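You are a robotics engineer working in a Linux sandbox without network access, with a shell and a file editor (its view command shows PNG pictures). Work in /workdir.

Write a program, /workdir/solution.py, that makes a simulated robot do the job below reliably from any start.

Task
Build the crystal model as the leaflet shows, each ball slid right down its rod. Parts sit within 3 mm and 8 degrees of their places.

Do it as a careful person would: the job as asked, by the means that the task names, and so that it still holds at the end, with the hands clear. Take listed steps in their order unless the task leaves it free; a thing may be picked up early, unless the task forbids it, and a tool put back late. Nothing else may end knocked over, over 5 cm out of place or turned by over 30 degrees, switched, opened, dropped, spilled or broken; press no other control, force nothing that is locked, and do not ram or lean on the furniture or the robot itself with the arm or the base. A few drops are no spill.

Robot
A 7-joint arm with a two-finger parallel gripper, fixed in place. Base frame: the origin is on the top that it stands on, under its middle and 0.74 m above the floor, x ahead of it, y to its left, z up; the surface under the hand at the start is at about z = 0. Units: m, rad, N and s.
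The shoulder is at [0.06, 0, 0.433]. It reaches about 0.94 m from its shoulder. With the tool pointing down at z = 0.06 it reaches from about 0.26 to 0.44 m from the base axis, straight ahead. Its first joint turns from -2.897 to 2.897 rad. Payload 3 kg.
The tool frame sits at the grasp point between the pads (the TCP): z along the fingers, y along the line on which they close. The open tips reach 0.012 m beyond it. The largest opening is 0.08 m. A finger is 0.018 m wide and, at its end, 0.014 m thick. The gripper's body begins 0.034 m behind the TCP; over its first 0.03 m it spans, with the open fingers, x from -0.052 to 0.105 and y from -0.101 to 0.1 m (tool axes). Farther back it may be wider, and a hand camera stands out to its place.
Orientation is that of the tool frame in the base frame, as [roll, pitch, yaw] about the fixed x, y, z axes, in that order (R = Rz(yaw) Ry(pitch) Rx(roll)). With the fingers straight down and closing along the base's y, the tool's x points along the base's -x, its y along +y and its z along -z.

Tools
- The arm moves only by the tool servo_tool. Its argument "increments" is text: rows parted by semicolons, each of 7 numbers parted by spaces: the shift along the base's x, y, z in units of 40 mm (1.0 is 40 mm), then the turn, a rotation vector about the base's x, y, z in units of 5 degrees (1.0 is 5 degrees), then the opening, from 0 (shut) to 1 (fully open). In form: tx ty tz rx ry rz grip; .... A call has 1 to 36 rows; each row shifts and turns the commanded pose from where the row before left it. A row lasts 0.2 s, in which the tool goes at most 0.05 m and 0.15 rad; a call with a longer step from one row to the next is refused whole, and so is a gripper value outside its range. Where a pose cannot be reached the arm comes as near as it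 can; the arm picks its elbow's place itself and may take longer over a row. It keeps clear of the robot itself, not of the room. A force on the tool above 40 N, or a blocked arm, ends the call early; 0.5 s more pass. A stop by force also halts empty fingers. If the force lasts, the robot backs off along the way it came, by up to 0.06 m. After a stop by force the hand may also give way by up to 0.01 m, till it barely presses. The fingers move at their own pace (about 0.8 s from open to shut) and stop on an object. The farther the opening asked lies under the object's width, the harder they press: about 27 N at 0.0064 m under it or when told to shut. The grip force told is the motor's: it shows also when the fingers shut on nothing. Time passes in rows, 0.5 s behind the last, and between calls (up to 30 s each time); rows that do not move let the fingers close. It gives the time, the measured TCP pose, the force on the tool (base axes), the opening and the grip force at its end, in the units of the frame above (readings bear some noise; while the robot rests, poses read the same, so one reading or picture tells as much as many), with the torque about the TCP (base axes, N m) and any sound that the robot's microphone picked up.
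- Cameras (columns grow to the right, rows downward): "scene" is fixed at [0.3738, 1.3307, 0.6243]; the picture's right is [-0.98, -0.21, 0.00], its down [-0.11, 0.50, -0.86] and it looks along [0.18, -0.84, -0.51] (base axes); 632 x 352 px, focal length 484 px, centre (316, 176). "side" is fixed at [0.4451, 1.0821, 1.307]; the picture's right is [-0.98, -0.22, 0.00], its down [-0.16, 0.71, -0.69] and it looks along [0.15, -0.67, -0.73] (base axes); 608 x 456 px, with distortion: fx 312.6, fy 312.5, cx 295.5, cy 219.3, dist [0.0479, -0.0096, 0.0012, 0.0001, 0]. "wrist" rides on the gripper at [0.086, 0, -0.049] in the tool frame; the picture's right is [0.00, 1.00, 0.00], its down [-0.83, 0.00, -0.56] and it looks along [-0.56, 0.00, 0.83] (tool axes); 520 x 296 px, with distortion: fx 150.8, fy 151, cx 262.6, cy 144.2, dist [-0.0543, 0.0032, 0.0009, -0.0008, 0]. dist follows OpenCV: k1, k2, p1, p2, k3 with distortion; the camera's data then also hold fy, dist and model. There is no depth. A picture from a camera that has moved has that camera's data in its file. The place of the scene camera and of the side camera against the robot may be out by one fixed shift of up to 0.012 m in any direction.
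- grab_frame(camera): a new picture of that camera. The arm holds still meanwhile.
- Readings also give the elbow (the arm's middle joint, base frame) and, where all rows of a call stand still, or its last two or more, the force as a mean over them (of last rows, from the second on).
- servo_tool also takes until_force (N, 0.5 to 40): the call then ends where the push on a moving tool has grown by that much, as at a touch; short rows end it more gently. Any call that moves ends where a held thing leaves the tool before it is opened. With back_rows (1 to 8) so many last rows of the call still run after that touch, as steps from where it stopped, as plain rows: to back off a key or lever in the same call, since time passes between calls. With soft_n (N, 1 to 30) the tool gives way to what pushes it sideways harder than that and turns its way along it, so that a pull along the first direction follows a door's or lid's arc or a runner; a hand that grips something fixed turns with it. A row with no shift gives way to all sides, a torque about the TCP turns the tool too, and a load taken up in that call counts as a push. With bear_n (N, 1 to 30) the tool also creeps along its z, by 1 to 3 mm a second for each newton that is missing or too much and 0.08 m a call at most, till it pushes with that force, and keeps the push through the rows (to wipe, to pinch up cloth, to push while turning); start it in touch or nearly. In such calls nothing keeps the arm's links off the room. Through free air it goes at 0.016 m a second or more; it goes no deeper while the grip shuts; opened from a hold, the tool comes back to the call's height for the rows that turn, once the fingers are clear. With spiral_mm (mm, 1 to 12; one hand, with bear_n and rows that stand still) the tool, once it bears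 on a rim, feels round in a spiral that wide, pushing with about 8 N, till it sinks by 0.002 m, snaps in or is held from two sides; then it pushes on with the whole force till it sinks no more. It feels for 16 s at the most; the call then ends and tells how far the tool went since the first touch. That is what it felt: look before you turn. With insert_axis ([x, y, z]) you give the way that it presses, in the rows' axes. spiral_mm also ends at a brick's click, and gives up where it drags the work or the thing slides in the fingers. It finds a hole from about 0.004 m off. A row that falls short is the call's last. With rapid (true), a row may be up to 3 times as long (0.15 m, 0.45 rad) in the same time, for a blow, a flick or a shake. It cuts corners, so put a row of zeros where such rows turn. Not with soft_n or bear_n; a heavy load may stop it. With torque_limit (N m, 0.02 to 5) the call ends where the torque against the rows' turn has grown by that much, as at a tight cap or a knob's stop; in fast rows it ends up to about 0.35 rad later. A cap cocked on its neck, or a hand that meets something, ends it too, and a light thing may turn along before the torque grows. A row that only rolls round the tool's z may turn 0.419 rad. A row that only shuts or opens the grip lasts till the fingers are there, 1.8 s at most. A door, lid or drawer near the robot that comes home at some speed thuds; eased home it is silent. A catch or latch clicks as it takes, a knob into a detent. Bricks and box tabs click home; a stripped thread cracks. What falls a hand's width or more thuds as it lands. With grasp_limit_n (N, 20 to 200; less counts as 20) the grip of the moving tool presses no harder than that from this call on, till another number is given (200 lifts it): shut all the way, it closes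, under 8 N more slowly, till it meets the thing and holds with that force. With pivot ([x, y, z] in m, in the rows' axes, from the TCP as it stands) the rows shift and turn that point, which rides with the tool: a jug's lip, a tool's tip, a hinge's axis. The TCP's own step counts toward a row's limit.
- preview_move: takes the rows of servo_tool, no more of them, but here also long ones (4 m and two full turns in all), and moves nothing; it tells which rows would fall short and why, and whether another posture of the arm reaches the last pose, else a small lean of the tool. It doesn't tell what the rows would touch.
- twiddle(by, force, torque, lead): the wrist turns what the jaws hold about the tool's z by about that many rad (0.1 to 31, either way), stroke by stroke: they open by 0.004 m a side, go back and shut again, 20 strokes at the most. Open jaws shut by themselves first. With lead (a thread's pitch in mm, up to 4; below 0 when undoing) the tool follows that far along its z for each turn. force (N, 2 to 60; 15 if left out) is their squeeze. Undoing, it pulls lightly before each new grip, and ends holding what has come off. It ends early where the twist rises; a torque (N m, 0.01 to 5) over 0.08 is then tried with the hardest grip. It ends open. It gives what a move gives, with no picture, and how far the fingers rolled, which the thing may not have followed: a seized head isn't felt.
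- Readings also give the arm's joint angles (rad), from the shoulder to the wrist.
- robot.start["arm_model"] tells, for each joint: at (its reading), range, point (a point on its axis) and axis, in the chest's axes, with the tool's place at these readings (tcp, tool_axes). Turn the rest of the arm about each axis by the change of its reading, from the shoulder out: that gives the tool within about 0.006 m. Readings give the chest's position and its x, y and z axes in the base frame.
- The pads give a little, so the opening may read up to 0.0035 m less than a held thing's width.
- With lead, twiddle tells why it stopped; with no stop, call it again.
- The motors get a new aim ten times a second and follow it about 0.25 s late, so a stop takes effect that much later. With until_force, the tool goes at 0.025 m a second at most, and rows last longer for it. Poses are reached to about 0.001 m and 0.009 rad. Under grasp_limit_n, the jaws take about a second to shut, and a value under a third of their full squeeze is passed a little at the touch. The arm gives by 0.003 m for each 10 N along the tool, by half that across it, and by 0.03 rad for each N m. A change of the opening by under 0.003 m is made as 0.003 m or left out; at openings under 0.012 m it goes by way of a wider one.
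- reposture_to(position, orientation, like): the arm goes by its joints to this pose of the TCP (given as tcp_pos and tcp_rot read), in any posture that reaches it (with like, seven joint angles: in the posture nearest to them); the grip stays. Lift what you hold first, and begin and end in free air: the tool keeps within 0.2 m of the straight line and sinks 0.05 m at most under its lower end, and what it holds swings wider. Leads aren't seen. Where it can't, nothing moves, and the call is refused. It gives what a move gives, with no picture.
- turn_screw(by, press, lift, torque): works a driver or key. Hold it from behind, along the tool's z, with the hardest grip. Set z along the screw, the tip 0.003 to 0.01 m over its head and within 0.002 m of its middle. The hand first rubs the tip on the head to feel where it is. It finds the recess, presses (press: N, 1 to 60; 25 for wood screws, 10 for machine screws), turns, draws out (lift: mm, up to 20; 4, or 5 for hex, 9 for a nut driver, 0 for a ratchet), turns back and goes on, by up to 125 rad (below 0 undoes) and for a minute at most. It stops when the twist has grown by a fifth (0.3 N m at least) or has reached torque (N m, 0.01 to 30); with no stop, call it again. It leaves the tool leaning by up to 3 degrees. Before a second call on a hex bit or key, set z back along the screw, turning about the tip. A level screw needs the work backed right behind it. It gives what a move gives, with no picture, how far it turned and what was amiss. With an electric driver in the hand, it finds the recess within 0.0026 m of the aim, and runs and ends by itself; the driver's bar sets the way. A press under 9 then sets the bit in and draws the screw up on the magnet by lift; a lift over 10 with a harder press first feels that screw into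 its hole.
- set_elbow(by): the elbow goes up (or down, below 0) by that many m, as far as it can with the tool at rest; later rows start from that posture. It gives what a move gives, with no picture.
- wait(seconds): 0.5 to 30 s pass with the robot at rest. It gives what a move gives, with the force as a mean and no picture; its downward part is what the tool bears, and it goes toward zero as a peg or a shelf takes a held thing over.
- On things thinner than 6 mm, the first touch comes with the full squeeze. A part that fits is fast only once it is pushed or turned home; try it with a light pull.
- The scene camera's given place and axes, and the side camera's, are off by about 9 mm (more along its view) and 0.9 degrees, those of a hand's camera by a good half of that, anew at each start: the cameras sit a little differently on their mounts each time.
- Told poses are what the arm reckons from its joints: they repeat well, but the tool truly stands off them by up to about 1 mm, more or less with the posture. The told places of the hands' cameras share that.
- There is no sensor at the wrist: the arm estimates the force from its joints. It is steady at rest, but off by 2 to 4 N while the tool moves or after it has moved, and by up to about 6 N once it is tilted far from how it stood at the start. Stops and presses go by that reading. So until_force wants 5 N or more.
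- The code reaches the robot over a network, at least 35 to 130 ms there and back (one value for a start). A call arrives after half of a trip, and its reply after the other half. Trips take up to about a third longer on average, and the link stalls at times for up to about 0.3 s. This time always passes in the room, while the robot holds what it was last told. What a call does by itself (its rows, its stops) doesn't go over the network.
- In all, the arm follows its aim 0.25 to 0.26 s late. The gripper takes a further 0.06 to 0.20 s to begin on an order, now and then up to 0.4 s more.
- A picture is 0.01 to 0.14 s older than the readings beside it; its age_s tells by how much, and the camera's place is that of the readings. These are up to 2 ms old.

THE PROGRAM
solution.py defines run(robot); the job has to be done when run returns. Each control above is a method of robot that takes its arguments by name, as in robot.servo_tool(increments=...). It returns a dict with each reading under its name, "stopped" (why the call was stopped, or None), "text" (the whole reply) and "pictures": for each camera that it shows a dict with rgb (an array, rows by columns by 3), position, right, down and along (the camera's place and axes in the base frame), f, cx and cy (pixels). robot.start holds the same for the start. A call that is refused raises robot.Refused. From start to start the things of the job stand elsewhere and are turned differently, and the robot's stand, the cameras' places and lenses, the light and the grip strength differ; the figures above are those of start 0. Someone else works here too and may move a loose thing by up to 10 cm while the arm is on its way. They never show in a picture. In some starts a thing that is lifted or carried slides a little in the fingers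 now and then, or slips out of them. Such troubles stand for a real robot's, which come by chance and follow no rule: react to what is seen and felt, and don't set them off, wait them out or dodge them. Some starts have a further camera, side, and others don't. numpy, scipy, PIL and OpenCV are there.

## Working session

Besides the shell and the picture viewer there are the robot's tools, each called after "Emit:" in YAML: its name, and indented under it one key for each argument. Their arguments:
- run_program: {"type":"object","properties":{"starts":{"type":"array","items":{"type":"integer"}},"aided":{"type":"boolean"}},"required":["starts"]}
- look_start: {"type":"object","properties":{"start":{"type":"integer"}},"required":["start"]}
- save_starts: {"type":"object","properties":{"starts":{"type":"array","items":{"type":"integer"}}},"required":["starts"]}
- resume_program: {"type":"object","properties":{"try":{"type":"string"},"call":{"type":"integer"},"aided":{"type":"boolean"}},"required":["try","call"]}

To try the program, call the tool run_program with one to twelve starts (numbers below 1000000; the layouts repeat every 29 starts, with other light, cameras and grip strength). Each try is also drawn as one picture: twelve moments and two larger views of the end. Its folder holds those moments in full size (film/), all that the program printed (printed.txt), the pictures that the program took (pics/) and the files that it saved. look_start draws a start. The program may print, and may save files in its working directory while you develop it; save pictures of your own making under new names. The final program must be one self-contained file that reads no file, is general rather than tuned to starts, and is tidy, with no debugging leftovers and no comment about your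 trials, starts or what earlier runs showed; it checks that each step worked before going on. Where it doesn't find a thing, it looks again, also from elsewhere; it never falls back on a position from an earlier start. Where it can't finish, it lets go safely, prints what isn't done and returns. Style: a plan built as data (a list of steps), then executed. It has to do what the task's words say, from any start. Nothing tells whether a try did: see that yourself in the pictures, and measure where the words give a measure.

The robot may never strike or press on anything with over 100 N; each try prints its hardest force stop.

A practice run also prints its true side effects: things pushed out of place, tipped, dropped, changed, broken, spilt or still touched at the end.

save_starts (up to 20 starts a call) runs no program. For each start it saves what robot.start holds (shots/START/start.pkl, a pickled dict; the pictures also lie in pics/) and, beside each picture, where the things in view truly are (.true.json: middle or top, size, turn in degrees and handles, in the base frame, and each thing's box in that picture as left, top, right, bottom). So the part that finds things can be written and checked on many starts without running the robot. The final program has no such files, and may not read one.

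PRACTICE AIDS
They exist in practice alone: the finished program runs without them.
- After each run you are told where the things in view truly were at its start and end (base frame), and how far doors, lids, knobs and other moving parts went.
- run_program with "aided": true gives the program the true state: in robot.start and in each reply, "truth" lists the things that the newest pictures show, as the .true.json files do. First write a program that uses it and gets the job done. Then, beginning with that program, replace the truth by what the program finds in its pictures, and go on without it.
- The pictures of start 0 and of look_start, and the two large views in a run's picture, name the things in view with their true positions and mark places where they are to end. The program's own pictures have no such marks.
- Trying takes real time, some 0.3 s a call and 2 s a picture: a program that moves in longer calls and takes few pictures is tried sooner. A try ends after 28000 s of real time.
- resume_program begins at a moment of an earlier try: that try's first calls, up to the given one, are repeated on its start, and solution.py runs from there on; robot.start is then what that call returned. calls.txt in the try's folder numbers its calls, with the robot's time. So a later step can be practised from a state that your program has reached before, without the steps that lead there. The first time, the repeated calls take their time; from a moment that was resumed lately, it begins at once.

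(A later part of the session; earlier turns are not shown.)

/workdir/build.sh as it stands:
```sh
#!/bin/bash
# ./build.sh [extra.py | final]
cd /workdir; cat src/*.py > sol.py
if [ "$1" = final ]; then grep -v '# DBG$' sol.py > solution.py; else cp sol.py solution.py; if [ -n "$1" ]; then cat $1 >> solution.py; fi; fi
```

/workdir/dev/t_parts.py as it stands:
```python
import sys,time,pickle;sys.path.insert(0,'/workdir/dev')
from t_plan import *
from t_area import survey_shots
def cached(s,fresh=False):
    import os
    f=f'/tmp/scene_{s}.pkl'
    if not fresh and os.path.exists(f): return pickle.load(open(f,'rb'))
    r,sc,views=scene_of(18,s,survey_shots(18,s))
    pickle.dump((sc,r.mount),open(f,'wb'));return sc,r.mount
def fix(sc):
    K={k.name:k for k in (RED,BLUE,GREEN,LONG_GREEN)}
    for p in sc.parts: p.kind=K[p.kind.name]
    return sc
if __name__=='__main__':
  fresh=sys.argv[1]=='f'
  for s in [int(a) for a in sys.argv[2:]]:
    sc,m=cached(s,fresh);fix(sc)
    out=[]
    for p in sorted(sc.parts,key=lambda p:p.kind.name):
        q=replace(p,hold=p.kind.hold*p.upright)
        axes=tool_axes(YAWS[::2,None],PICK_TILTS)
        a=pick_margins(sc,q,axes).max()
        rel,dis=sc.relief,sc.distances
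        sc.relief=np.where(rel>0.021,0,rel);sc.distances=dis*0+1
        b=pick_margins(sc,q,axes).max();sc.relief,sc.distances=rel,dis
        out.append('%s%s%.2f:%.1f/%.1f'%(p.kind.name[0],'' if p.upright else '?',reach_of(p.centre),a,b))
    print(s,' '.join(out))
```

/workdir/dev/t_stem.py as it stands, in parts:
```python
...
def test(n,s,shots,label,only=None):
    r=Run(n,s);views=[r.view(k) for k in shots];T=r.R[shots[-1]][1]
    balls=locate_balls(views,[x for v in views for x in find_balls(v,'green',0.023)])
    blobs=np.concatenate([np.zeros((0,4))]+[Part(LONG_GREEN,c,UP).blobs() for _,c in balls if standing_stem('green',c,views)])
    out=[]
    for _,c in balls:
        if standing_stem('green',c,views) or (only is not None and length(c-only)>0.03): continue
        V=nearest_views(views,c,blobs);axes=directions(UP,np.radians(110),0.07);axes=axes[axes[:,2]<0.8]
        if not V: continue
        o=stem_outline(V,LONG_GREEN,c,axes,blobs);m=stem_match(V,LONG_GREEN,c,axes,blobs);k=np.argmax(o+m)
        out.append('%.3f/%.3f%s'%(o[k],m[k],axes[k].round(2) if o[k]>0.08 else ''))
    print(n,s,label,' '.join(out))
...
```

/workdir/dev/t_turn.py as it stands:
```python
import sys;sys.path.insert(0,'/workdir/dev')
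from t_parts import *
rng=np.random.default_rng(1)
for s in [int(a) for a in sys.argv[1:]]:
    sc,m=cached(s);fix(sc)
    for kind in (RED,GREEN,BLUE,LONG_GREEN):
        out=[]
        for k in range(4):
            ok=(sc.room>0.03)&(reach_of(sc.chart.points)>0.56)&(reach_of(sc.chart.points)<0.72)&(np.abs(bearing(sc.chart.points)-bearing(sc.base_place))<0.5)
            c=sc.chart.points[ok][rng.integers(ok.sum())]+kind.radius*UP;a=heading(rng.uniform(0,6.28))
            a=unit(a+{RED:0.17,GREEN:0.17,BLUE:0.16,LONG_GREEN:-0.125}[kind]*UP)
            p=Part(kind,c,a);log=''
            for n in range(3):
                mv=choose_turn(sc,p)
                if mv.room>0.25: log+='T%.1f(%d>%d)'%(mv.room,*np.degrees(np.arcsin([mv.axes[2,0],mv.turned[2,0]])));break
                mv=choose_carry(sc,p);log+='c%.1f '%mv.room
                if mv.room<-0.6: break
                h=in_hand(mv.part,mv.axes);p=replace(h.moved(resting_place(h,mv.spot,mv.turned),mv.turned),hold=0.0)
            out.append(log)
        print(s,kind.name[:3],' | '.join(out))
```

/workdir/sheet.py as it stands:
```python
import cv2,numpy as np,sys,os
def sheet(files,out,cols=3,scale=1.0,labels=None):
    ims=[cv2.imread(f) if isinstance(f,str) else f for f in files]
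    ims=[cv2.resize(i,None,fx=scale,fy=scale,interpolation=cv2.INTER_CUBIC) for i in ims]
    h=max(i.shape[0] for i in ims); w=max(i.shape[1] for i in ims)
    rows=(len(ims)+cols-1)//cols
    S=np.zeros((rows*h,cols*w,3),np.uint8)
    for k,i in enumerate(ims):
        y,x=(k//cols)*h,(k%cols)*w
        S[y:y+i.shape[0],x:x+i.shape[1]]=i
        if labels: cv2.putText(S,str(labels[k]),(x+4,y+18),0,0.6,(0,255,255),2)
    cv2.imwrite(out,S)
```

```bash
cd /workdir && for s in 0 24; do echo == $s; grep -n -e TROUBLE -e DROP -e shift -e '^pick' -e survey -e inspect -e '   put' runs/019_start$s/notes.txt | cut -c1-220 | tail -40; done
```

```text
== 0
24:survey [-0.0015  0.0003  0.006  -0.0006 -0.0039 -0.0075] [ 0.0007 -0.0007 -0.0002] lllltrrrprrrppp 2 # 13
25:pick red ball [0.4647 0.6348 0.0217] r 0.753 room 1.146 tilt 5.000 t 43.600
44:pick two-stemmed blue ball [0.4178 0.588  0.0498] r 0.688 room 3.105 tilt 15.000 t 78.100
63:pick red ball [0.4236 0.6759 0.0216] r 0.767 room 1.115 tilt 15.000 t 108.500
82:pick red ball [0.5057 0.5938 0.0213] r 0.742 room 0.879 tilt 5.000 t 137.900
101:pick red ball [0.4589 0.547  0.0213] r 0.677 room 0.878 tilt 5.000 t 164.700
120:pick red ball [0.3769 0.6293 0.0217] r 0.705 room 0.870 tilt 5.000 t 191.700
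138:pick red ball [0.2604 0.7005 0.0142] r 0.729 room -0.203 tilt 20.000 t 221.200
139:shift red ball [0.2604 0.7005 0.0142] [0. 0. 1.] 0.000 0.911 [0.2909 0.5415 0.    ] [-21. -21.]
146:   put [0.2913 0.5418 0.0146] [0.0041 0.0056 1.    ] true err [  1.3  -0.2 -24.4] tilt 0 [ 1.3  0.5 -0.7] # 52
148:  inspect red ball [0.2909 0.5418 0.0139] [0. 0. 1.] true err [ 0.9 -0.2  0.9] tilt 0 # 57
149:pick red ball [0.2909 0.5418 0.0139] r 0.589 room 0.727 tilt 10.000 t 291.300
167:pick long-stemmed green ball [0.6875 0.3109 0.0244] r 0.700 room 3.090 tilt 15.000 t 330.300
186:pick long-stemmed green ball [0.7236 0.2654 0.0246] r 0.715 room 3.152 tilt 15.000 t 359.000
205:pick long-stemmed green ball [0.7598 0.2198 0.0245] r 0.734 room 3.020 tilt 15.000 t 384.000
223:pick long-stemmed green ball [0.7961 0.1743 0.0244] r 0.756 room 3.085 tilt 15.000 t 411.700
231:   put [0.3542 0.5089 0.0376] [ 0. -0.  1.] true err [ 0.2 18.9 18.1] tilt 19 [ 3.9  0.2 -0.6] # 86
232:TROUBLE the long-stemmed green ball isn't seen in the hand None 0.028 450.500 # 86
246:survey [-0.0015  0.0003  0.006  -0.0006 -0.0039 -0.0075] [ 0.0007 -0.0007 -0.0003] pppp?p 2 # 97
250:  inspect plain green ball [0.3571 0.4986 0.0178] [-0.0692 -0.9866  0.1477] true err [-380.9  146.6   -7.2] tilt 0 # 102
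253:  inspect plain green ball [0.7386 0.3519 0.0256] [0. 0. 1.] true err [ 0.6 -0.1  0.6] tilt 0 # 107
256:  inspect plain green ball [0.7746 0.3061 0.0257] [0. 0. 1.] true err [ 0.6 -0.9  0.7] tilt 0 # 112
259:  inspect plain green ball [0.8466 0.2151 0.0256] [0. 0. 1.] true err [ 0.6 -0.9  0.6] tilt 0 # 116
262:  inspect plain green ball [0.8106 0.2607 0.0258] [0. 0. 1.] true err [ 0.6 -0.3  0.8] tilt 0 # 121
263:TROUBLE no long-stemmed green ball is in sight None 0.041 714.500 # 121
277:survey [-0.0015  0.0003  0.006  -0.0006 -0.0039 -0.0075] [ 0.0006 -0.0007 -0.0003] pppp?p 2 # 132
281:  inspect plain green ball [0.3572 0.4987 0.0177] [-0.0189 -0.9943  0.1048] true err [-380.8  146.7   -7.3] tilt 0 # 137
284:  inspect plain green ball [0.7385 0.3518 0.0257] [0. 0. 1.] true err [ 0.5 -0.2  0.7] tilt 0 # 142
287:  inspect plain green ball [0.7746 0.3063 0.0257] [0. 0. 1.] true err [ 0.6 -0.7  0.7] tilt 0 # 147
290:  inspect plain green ball [0.8466 0.2151 0.0254] [0. 0. 1.] true err [ 0.6 -0.9  0.4] tilt 0 # 151
293:  inspect plain green ball [0.8106 0.2607 0.0257] [0. 0. 1.] true err [ 0.6 -0.3  0.7] tilt 0 # 156
294:TROUBLE no long-stemmed green ball is in sight None 0.041 980.000 # 156
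308:survey [-0.0015  0.0003  0.006  -0.0006 -0.0039 -0.0075] [ 0.0006 -0.0007 -0.0004] pppp?p 2 # 167
312:  inspect plain green ball [0.3571 0.4987 0.0177] [-0.0692 -0.9866  0.1477] true err [-380.9  146.7   -7.3] tilt 0 # 172
315:  inspect plain green ball [0.7386 0.3519 0.0256] [0. 0. 1.] true err [ 0.6 -0.1  0.6] tilt 0 # 177
318:  inspect plain green ball [0.7747 0.3063 0.0257] [0. 0. 1.] true err [ 0.7 -0.7  0.7] tilt 0 # 182
321:  inspect plain green ball [0.8466 0.215  0.0256] [0. 0. 1.] true err [ 0.6 -1.   0.6] tilt 0 # 186
324:  inspect plain green ball [0.8106 0.2606 0.0258] [0. 0. 1.] true err [ 0.6 -0.4  0.8] tilt 0 # 191
325:TROUBLE no long-stemmed green ball is in sight None 0.041 1248.600 # 191
== 24
534:shift red ball [0.6184 0.4008 0.0146] [-0.5707  0.7986  0.1914] 0.000 1.008 [0.619  0.4009 0.    ] [9. 9.]
542:   put [0.6187 0.4016 0.0156] [-0.5693  0.7998  0.1905] true err [ -0.3   0.6 -24.4] tilt 100 [-2.3  2.5  0.4] # 357
544:  inspect red ball [0.6185 0.4012 0.0147] [-0.5179  0.8352  0.1853] true err [0.5 0.2 0.7] tilt 100 # 362
545:shift red ball [0.6185 0.4012 0.0147] [-0.5179  0.8352  0.1853] 0.000 1.008 [0.619  0.4009 0.    ] [9. 9.]
553:   put [0.6188 0.4012 0.0158] [-0.5179  0.8352  0.1853] true err [  0.8   0.2 -24.2] tilt 100 [-1.6  1.3  2.2] # 365
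555:  inspect red ball [0.6184 0.401  0.0145] None true err [0.4 0.  0.5] tilt 100 # 370
556:shift red ball [0.6184 0.401  0.0145] None 0.000 1.011 [0.619  0.2729 0.    ] [9. 9.]
563:   put [0.6192 0.273  0.0149] None true err [  1.2   1.  -25.1] tilt 100 [-1.2  1.9  2.4] # 373
565:  inspect red ball [0.6187 0.2727 0.0146] [-0.772   0.6061  0.1915] true err [0.7 0.7 0.6] tilt 100 # 378
566:shift red ball [0.6187 0.2727 0.0146] [-0.772   0.6061  0.1915] 0.000 0.694 [0.619  0.4009 0.    ] [-6. -6.]
574:   put [0.619  0.4004 0.0159] [-0.7714  0.6069  0.1915] true err [  0.    0.4 -25.1] tilt 100 [-2.1  3.1  0.9] # 381
576:  inspect red ball [0.6194 0.3942 0.0145] [-0.811   0.555   0.1851] true err [0.4 0.2 0.5] tilt 100 # 386
577:shift red ball [0.6194 0.3942 0.0145] [-0.811   0.555   0.1851] 0.000 1.008 [0.619  0.4009 0.    ] [9. 9.]
585:   put [0.6196 0.4011 0.0151] [-0.5768  0.7953  0.1867] true err [  0.6   1.1 -23.9] tilt 100 [-2.3  1.9  1.6] # 389
587:  inspect red ball [0.6193 0.4008 0.0147] [-0.5707  0.7986  0.1914] true err [0.3 0.8 0.7] tilt 100 # 394
588:TROUBLE the red ball couldn't be stood up None 0.040 2819.300 # 394
605:survey [-0.0042 -0.0017 -0.0028  0.0007  0.0047 -0.0005] [-0.001   0.0005 -0.0003] llllr?pppr?p 2 # 405
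607:  inspect red ball [0.6192 0.4008 0.0146] [-0.5707  0.7986  0.1914] true err [0.2 0.8 0.6] tilt 100 # 410
608:shift red ball [0.6192 0.4008 0.0146] [-0.5707  0.7986  0.1914] 0.000 1.008 [0.619  0.4009 0.    ] [9. 9.]
616:   put [0.6192 0.4009 0.0163] [-0.5706  0.7985  0.1918] true err [  0.2   0.9 -24.7] tilt 100 [-2.   1.5  1.7] # 413
618:  inspect red ball [0.6181 0.3989 0.0146] [-0.5707  0.7986  0.1914] true err [0.1 0.9 0.6] tilt 100 # 418
619:shift red ball [0.6181 0.3989 0.0146] [-0.5707  0.7986  0.1914] 0.000 1.008 [0.619  0.4009 0.    ] [9. 9.]
627:   put [0.6192 0.4008 0.0167] [-0.5707  0.7986  0.1914] true err [  0.2   0.8 -24.3] tilt 100 [-1.5  2.5  1.4] # 421
629:  inspect red ball [0.618  0.3985 0.0145] [-0.5707  0.7986  0.1914] true err [-0.   0.5  0.5] tilt 100 # 426
630:shift red ball [0.618  0.3985 0.0145] [-0.5707  0.7986  0.1914] 0.000 1.008 [0.619  0.4009 0.    ] [9. 9.]
638:   put [0.6186 0.4005 0.0156] [-0.5707  0.7986  0.1914] true err [  0.6   0.5 -24.4] tilt 100 [-1.3  2.   0.4] # 429
640:  inspect red ball [0.6183 0.4003 0.0147] [-0.5707  0.7986  0.1914] true err [0.3 0.3 0.7] tilt 100 # 434
641:shift red ball [0.6183 0.4003 0.0147] [-0.5707  0.7986  0.1914] 0.000 1.008 [0.619  0.4009 0.    ] [9. 9.]
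649:   put [0.6193 0.4004 0.0158] [-0.5707  0.7986  0.1914] true err [  1.3   0.4 -25.2] tilt 100 [-2.1  2.4  1.2] # 437
651:  inspect red ball [0.6186 0.4002 0.0147] [-0.5179  0.8352  0.1853] true err [0.6 0.2 0.7] tilt 100 # 442
652:shift red ball [0.6186 0.4002 0.0147] [-0.5179  0.8352  0.1853] 0.000 1.008 [0.619  0.4009 0.    ] [9. 9.]
660:   put [0.6193 0.4001 0.0167] [-0.5172  0.8358  0.1845] true err [  0.3   0.1 -24.3] tilt 100 [-2.1  2.2  0.9] # 445
662:  inspect red ball [0.6186 0.3999 0.0146] [-0.5179  0.8352  0.1853] true err [-0.4  0.9  0.6] tilt 100 # 450
663:shift red ball [0.6186 0.3999 0.0146] [-0.5179  0.8352  0.1853] 0.000 1.008 [0.619  0.4009 0.    ] [9. 9.]
671:   put [0.6189 0.4011 0.0163] [-0.5179  0.8352  0.1853] true err [ -0.1   0.1 -23.7] tilt 100 [-2.4  1.4  1. ] # 453
673:  inspect red ball [0.6174 0.3987 0.0146] [-0.5878  0.7933  0.1588] true err [0.4 0.7 0.6] tilt 100 # 458
674:shift red ball [0.6174 0.3987 0.0146] [-0.5878  0.7933  0.1588] 0.000 1.008 [0.619  0.4009 0.    ] [9. 9.]
682:   put [0.6188 0.4008 0.0163] [-0.4389  0.8845  0.1583] true err [  0.8  -0.2 -24.7] tilt 100 [-3.4  2.8  0.6] # 461
684:  inspect red ball [0.613  0.3992 0.0146] [ 0.3647 -0.9131  0.1822] true err [-0.   0.2  0.6] tilt 80 # 466
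685:TROUBLE the red ball couldn't be stood up None 0.040 3373.900 # 466
```

```bash
cd /workdir && sed -n 220,234p runs/019_start0/notes.txt | cut -c1-260; python3 dev/rl.py 19:0 /tmp/a.png 2 110,0,410,296 3 82 83 84 85 86 87; ./build.sh; time python3 dev/t_turn.py 0 24
```

```text
     mouth 0.466 [ 0.1 -0. ]
   held [-18.7652   0.335   74.5396] moved [ 0.2053  0.2804 -0.166 ] lean [0.1 0. ] true err [ 0.7 -0.4  0.5] tilt 0 # 80
  seat None (array([-1.3539, -0.7144, -3.2551]), 1.0, 0.765625) true err [1.9 0.7 0.9] tilt 0 # 81
pick long-stemmed green ball [0.7961 0.1743 0.0244] r 0.756 room 3.085 tilt 15.000 t 411.700
  low [-0.5162 -0.097   0.5196] 0.800 # 83
    true err [ 0.5 -0.7  0.1] tilt 0
    at [ 0.3174  0.211  -0.1145] 
    got 0.012 [ 1.9 -1.3 -0.2]
  rod 7 3.471
   route 6.800 0.306 off [-0.7408 -0.2764  0.2931] joints [ 0.24  0.02 -0.27 -0.01  0.13  0.04 -0.09] t 9.700
   route 4.200 0.306 off [-0.7588 -1.4545 -0.1957] joints [-0.04 -0.01  0.04  0.01 -0.02 -0.    0.02] t 15.900
   put [0.3542 0.5089 0.0376] [ 0. -0.  1.] true err [ 0.2 18.9 18.1] tilt 19 [ 3.9  0.2 -0.6] # 86
TROUBLE the long-stemmed green ball isn't seen in the hand None 0.028 450.500 # 86
   support [('g', 9.4), ('g', 9.1), ('g', 8.7), ('g', 8.7), ('g', 8.5), ('g', 6.1), ('g', 5.2), ('r', 2.7)]
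   base [-0.5852 -1.639  -0.3248] 0.921
0 red c0.9 c0.9 c0.9  | c0.5 T0.7(-26>49) | c0.1 c1.0 c1.0  | c-0.2 c0.7 T0.7(44>-26)
0 pla c0.3 T0.5(-16>49) | c0.7 T0.8(-26>49) | c0.6 T0.8(-26>49) | c1.0 c1.0 c1.0 
0 two c-0.4 c0.6 T0.5(44>-55) | c0.2 T0.6(24>-56) | c0.3 T0.5(24>-56) | T0.7(24>-56)
0 lon c-0.1 T0.3(44>-53) | c-0.2 c0.1 c0.1  | c-0.3 T0.3(44>-53) | c-0.3 c0.3 T0.3(44>-53)
24 red c0.8 T0.7(44>-26) | c0.7 T0.7(-26>49) | c0.9 T0.7(44>-26) | c1.0 T0.7(-26>49)
24 pla c0.8 T0.7(44>-26) | c0.8 c1.0 c1.0  | c0.9 T0.8(49>-26) | c0.9 c1.0 c1.0 
24 two c0.5 T0.8(44>-55) | c0.4 T0.7(44>-55) | c0.4 T0.8(44>-55) | T0.8(24>-56)
24 lon c-0.3 T0.8(44>-53) | c0.9 T0.8(44>-53) | c-0.0 T0.8(44>-53) | c-0.0 c0.9 T0.8(44>-53)
real	1m49.289s
user	1m48.766s
sys	0m0.672s
```

View /tmp/a.png

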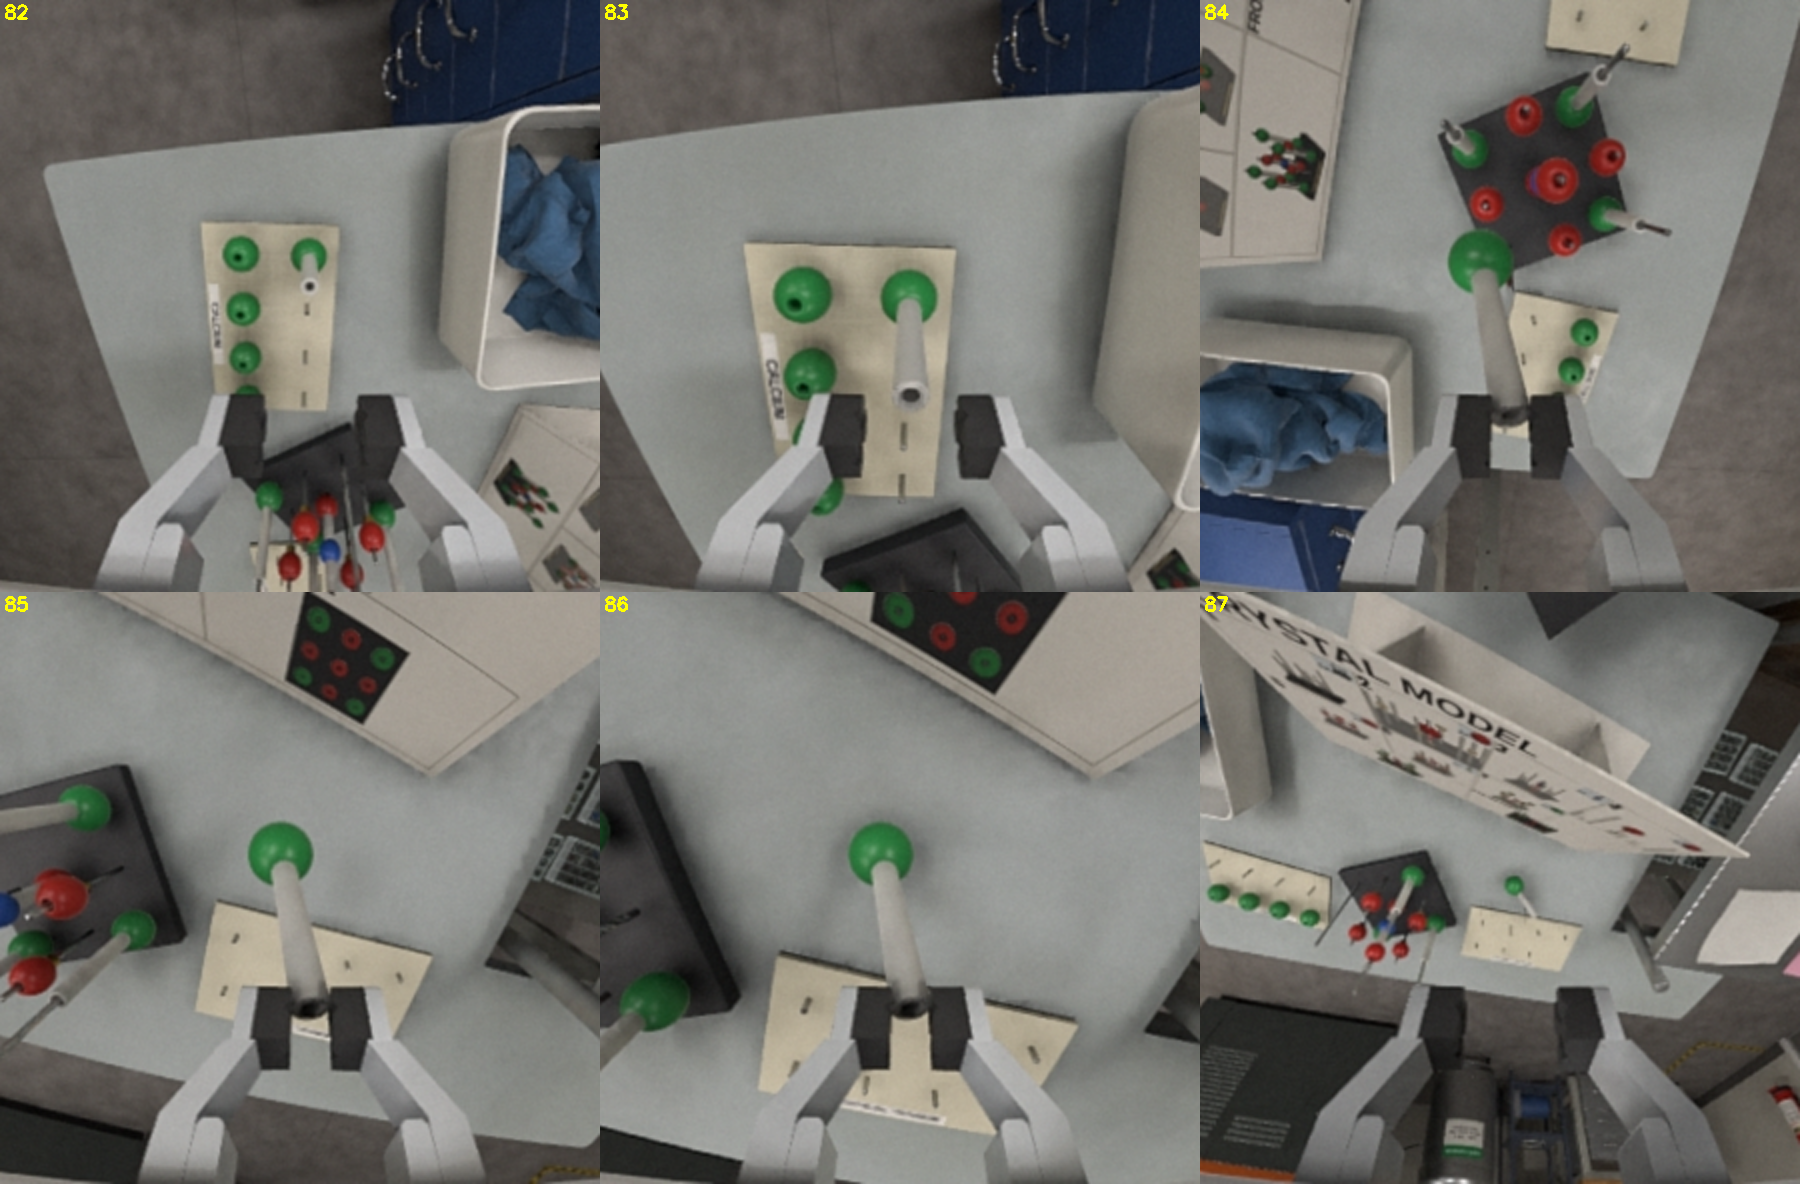

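```bash
cd /workdir && python3 - <<'E'
import re,glob,numpy as np
for f in sorted(glob.glob('runs/0[01]*_start*/notes.txt')):
    for l in open(f):
        m=re.match(r'\s+held \[(.*?)\] moved \[(.*?)\]',l)
        if m:
            try:
                c=np.array(m[1].split(),float);d=np.array(m[2].split(),float)
            except: continue
            if np.linalg.norm(d)>2.5: print(f.split('/')[1],c.round(0),d.round(1),l[l.find('lean'):].strip()[:80])
        if 'DROP' in l or 'slipped' in l: print(f.split('/')[1],l.strip()[:120])
E
```

```text
010_start1 [2. 1. 4.] [2.6 1.6 0.1] lean [0.1 0.2] true err [-1.1  0.4  0.2] tilt 0 # 12
010_start1 [2. 1. 4.] [ 2.2  1.4 -0.4] lean [ 0.4 -0.2] true err [-1.9  1.7  0.5] tilt 0 # 46
010_start1 [2. 1. 4.] [ 2.4  1.3 -0.6] lean [0.1 0.1] true err [-1.   0.6  0.2] tilt 0 # 120
010_start1 [2. 1. 3.] [ 2.7  1.7 -0.8] lean [ 0.  -0.2] true err [-0.1  0.8 -0.8] tilt 0 # 157
010_start1 [2. 1. 5.] [ 2.6  1.5 -0.3] lean [ 0.2 -0. ] true err [-0.7 -0.2 -1. ] tilt 0 # 173
010_start13 TROUBLE the two-stemmed blue ball has slipped None 0.000 105.000 # 24
010_start23 [-1. -1.  8.] [-1.4 -0.6  3.7] lean [0.1 0.1] true err [-0.6 -1.6  0. ] tilt 3 # 166
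010_start24 TROUBLE the two-stemmed blue ball has slipped None 0.012 133.000 # 30
010_start24 TROUBLE the two-stemmed blue ball has slipped None 0.011 175.300 # 39
010_start24 TROUBLE the two-stemmed blue ball has slipped None 0.011 220.900 # 48
011_start0 [-9.  0. 38.] [-2.4  0.7 10.7] lean [-0. -0.] true err [ 0.6 -0.8  0.3] tilt 0 # 46
011_start0 DROP red ball the way up [0.422  0.6747 0.2539] 3.600
011_start0 TROUBLE the red ball has slipped out stopped in row 7: the held thing left the tool; the commanded pose is now the measu
011_start13 DROP red ball the way up [0.264  0.5623 0.2529] 3.600
011_start13 TROUBLE the red ball has slipped out stopped in row 8: the held thing left the tool; the commanded pose is now the measu
011_start13 DROP long-stemmed green ball the way across [0.5884 0.3765 0.3376] 5.100
011_start13 TROUBLE the long-stemmed green ball has slipped out the held thing left the tool; the commanded pose is now the measured
011_start23 DROP red ball the way across [0.7343 0.1916 0.2828] 19.800
011_start23 TROUBLE the red ball has slipped out the held thing left the tool; the commanded pose is now the measured one 0.000 248.
011_start23 DROP red ball the way across [0.6165 0.4109 0.2541] 5.300
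011_start23 TROUBLE the red ball has slipped out the held thing left the tool; the commanded pose is now the measured one 0.000 578.
011_start24 [2. 0. 2.] [ 2.2  0.2 -1.5] lean [-0.2  0. ] true err [ 0.4 -0.6  1. ] tilt 1 # 37
011_start24 DROP red ball the way across [0.6237 0.3062 0.2457] 7.700
011_start24 TROUBLE the red ball has slipped out the held thing left the tool; the commanded pose is now the measured one 0.000 228.
011_start3 DROP red ball the way across [0.4603 0.6114 0.2544] 4.800
011_start3 TROUBLE the red ball has slipped out the held thing left the tool; the commanded pose is now the measured one 0.000 109.
011_start4 DROP red ball the way across [0.6883 0.2088 0.2519] 6.600
011_start4 TROUBLE the red ball has slipped out the held thing left the tool; the commanded pose is now the measured one 0.000 319.
019_start24 DROP red ball [0.6339 0.2288 0.1363] r 0.618 base 0.155
019_start24 TROUBLE the red ball has slipped out stopped in row 14: the held thing left the tool; the commanded pose is now the meas
019_start4 [-5.  0. 15.] [-5.   0.2 11.9] lean [ 10.7 -12.9] true err [ 0.3 -0.6 -0.8] tilt 16 # 92
019_start4 DROP plain green ball [0.6047 0.2748 0.0463] r 0.610 base 0.224
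019_start4 TROUBLE the plain green ball has slipped out stopped in row 15: the held thing left the tool; the commanded pose is now 
```

```bash
cd /workdir && sed -i 's/;axes=axes\[axes\[:,2\]<0.8\]//' dev/t_stem.py && sed -i "s/out.append('%.3f\/%.3f%s'%(o\[k\],m\[k\]/out.append('%.3f\/%.3f(%.3f)%s'%(o[k],m[k],m.max()/" dev/t_stem.py && time python3 dev/t_stem.py
```

```text
19 0 survey 0.096/-0.001(0.000)[ 0.87 -0.48 -0.14] 0.109/0.000(0.000)[ 0.89 -0.43 -0.18] 0.092/-0.005(0.000)[-0.73  0.6  -0.32] 0.229/0.004(0.006)[ 0.07  0.99 -0.09] 0.102/-0.009(0.000)[-0.26  0.97  0.02]
19 0 survey 0.104/-0.001(0.000)[ 0.87 -0.48 -0.14] 0.106/0.000(0.000)[ 0.9  -0.38 -0.22] 0.095/-0.006(0.000)[-0.19  0.97 -0.12] 0.224/0.004(0.006)[ 0.07  0.99 -0.09] 0.099/-0.003(0.000)[-0.24  0.96 -0.17]
19 0 inspect 0.208/0.010(0.010)[ 0.07  0.99 -0.09]
19 0 inspect 0.215/0.009(0.010)[ 0.07  0.99 -0.09]
19 0 plain inspect 0.072/-0.022(0.000) 0.079/-0.001(0.000) 0.058/0.000(0.000) 0.033/-0.001(0.000)
19 0 plain inspect 0.066/-0.006(-0.000) 0.072/-0.030(0.000) 0.043/-0.002(0.000) 0.050/-0.015(0.000)
19 0 plain inspect 0.074/-0.006(-0.000) 0.045/-0.011(0.000) 0.064/-0.015(0.000) 0.066/-0.006(0.000)
19 4 plain inspect 0.034/-0.005(0.000)
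19 4 plain inspect 0.047/-0.003(0.000)
19 4 plain inspect 0.032/-0.007(0.000)
19 4 plain inspect 0.015/0.000(0.000)
18 0 survey 0.104/0.000(0.000)[ 0.89 -0.43 -0.18] 0.112/0.000(0.000)[ 0.9  -0.38 -0.22] 0.087/-0.005(0.009)[-0.17  0.94 -0.3 ] 0.099/-0.017(0.009)[-0.24  0.96 -0.17]
18 4 survey 0.103/-0.000(0.000)[ 0.34 -0.94 -0.01] 0.059/-0.000(0.000) 0.091/-0.003(0.010)[ 0.54  0.78 -0.32] 0.115/0.000(0.000)[ 0.37 -0.9  -0.24]
18 13 survey 0.056/-0.000(0.000) 0.060/-0.000(0.000) 0.049/-0.001(0.000) 0.066/-0.005(0.000)
18 14 survey 0.110/-0.000(0.001)[-0.92 -0.33 -0.22] 0.106/-0.000(0.000)[ 0.91 -0.42  0.  ] 0.084/-0.013(0.000)[-0.35  0.93 -0.07] 0.088/-0.006(0.000)[-0.25  0.93 -0.28]
18 17 survey 0.038/-0.001(0.000) 0.033/0.000(0.000) 0.033/0.000(0.000) 0.025/-0.000(0.000)
18 24 survey 0.077/-0.000(0.000) 0.057/-0.000(0.000) 0.048/-0.001(0.000) 0.044/-0.008(0.000)
18 11 survey 0.120/-0.000(0.000)[ 0.48 -0.84 -0.25] 0.089/-0.011(0.000)[ 0.52  0.82 -0.25] 0.109/-0.001(0.000)[ 0.47 -0.88 -0.03] 0.080/0.000(0.000)[ 0.52 -0.84 -0.19]
18 20 survey 0.058/-0.008(0.000) 0.042/0.000(0.000) 0.039/-0.002(0.000) 0.038/-0.004(0.000)
real	0m44.343s
user	0m50.722s
sys	0m1.785s
```

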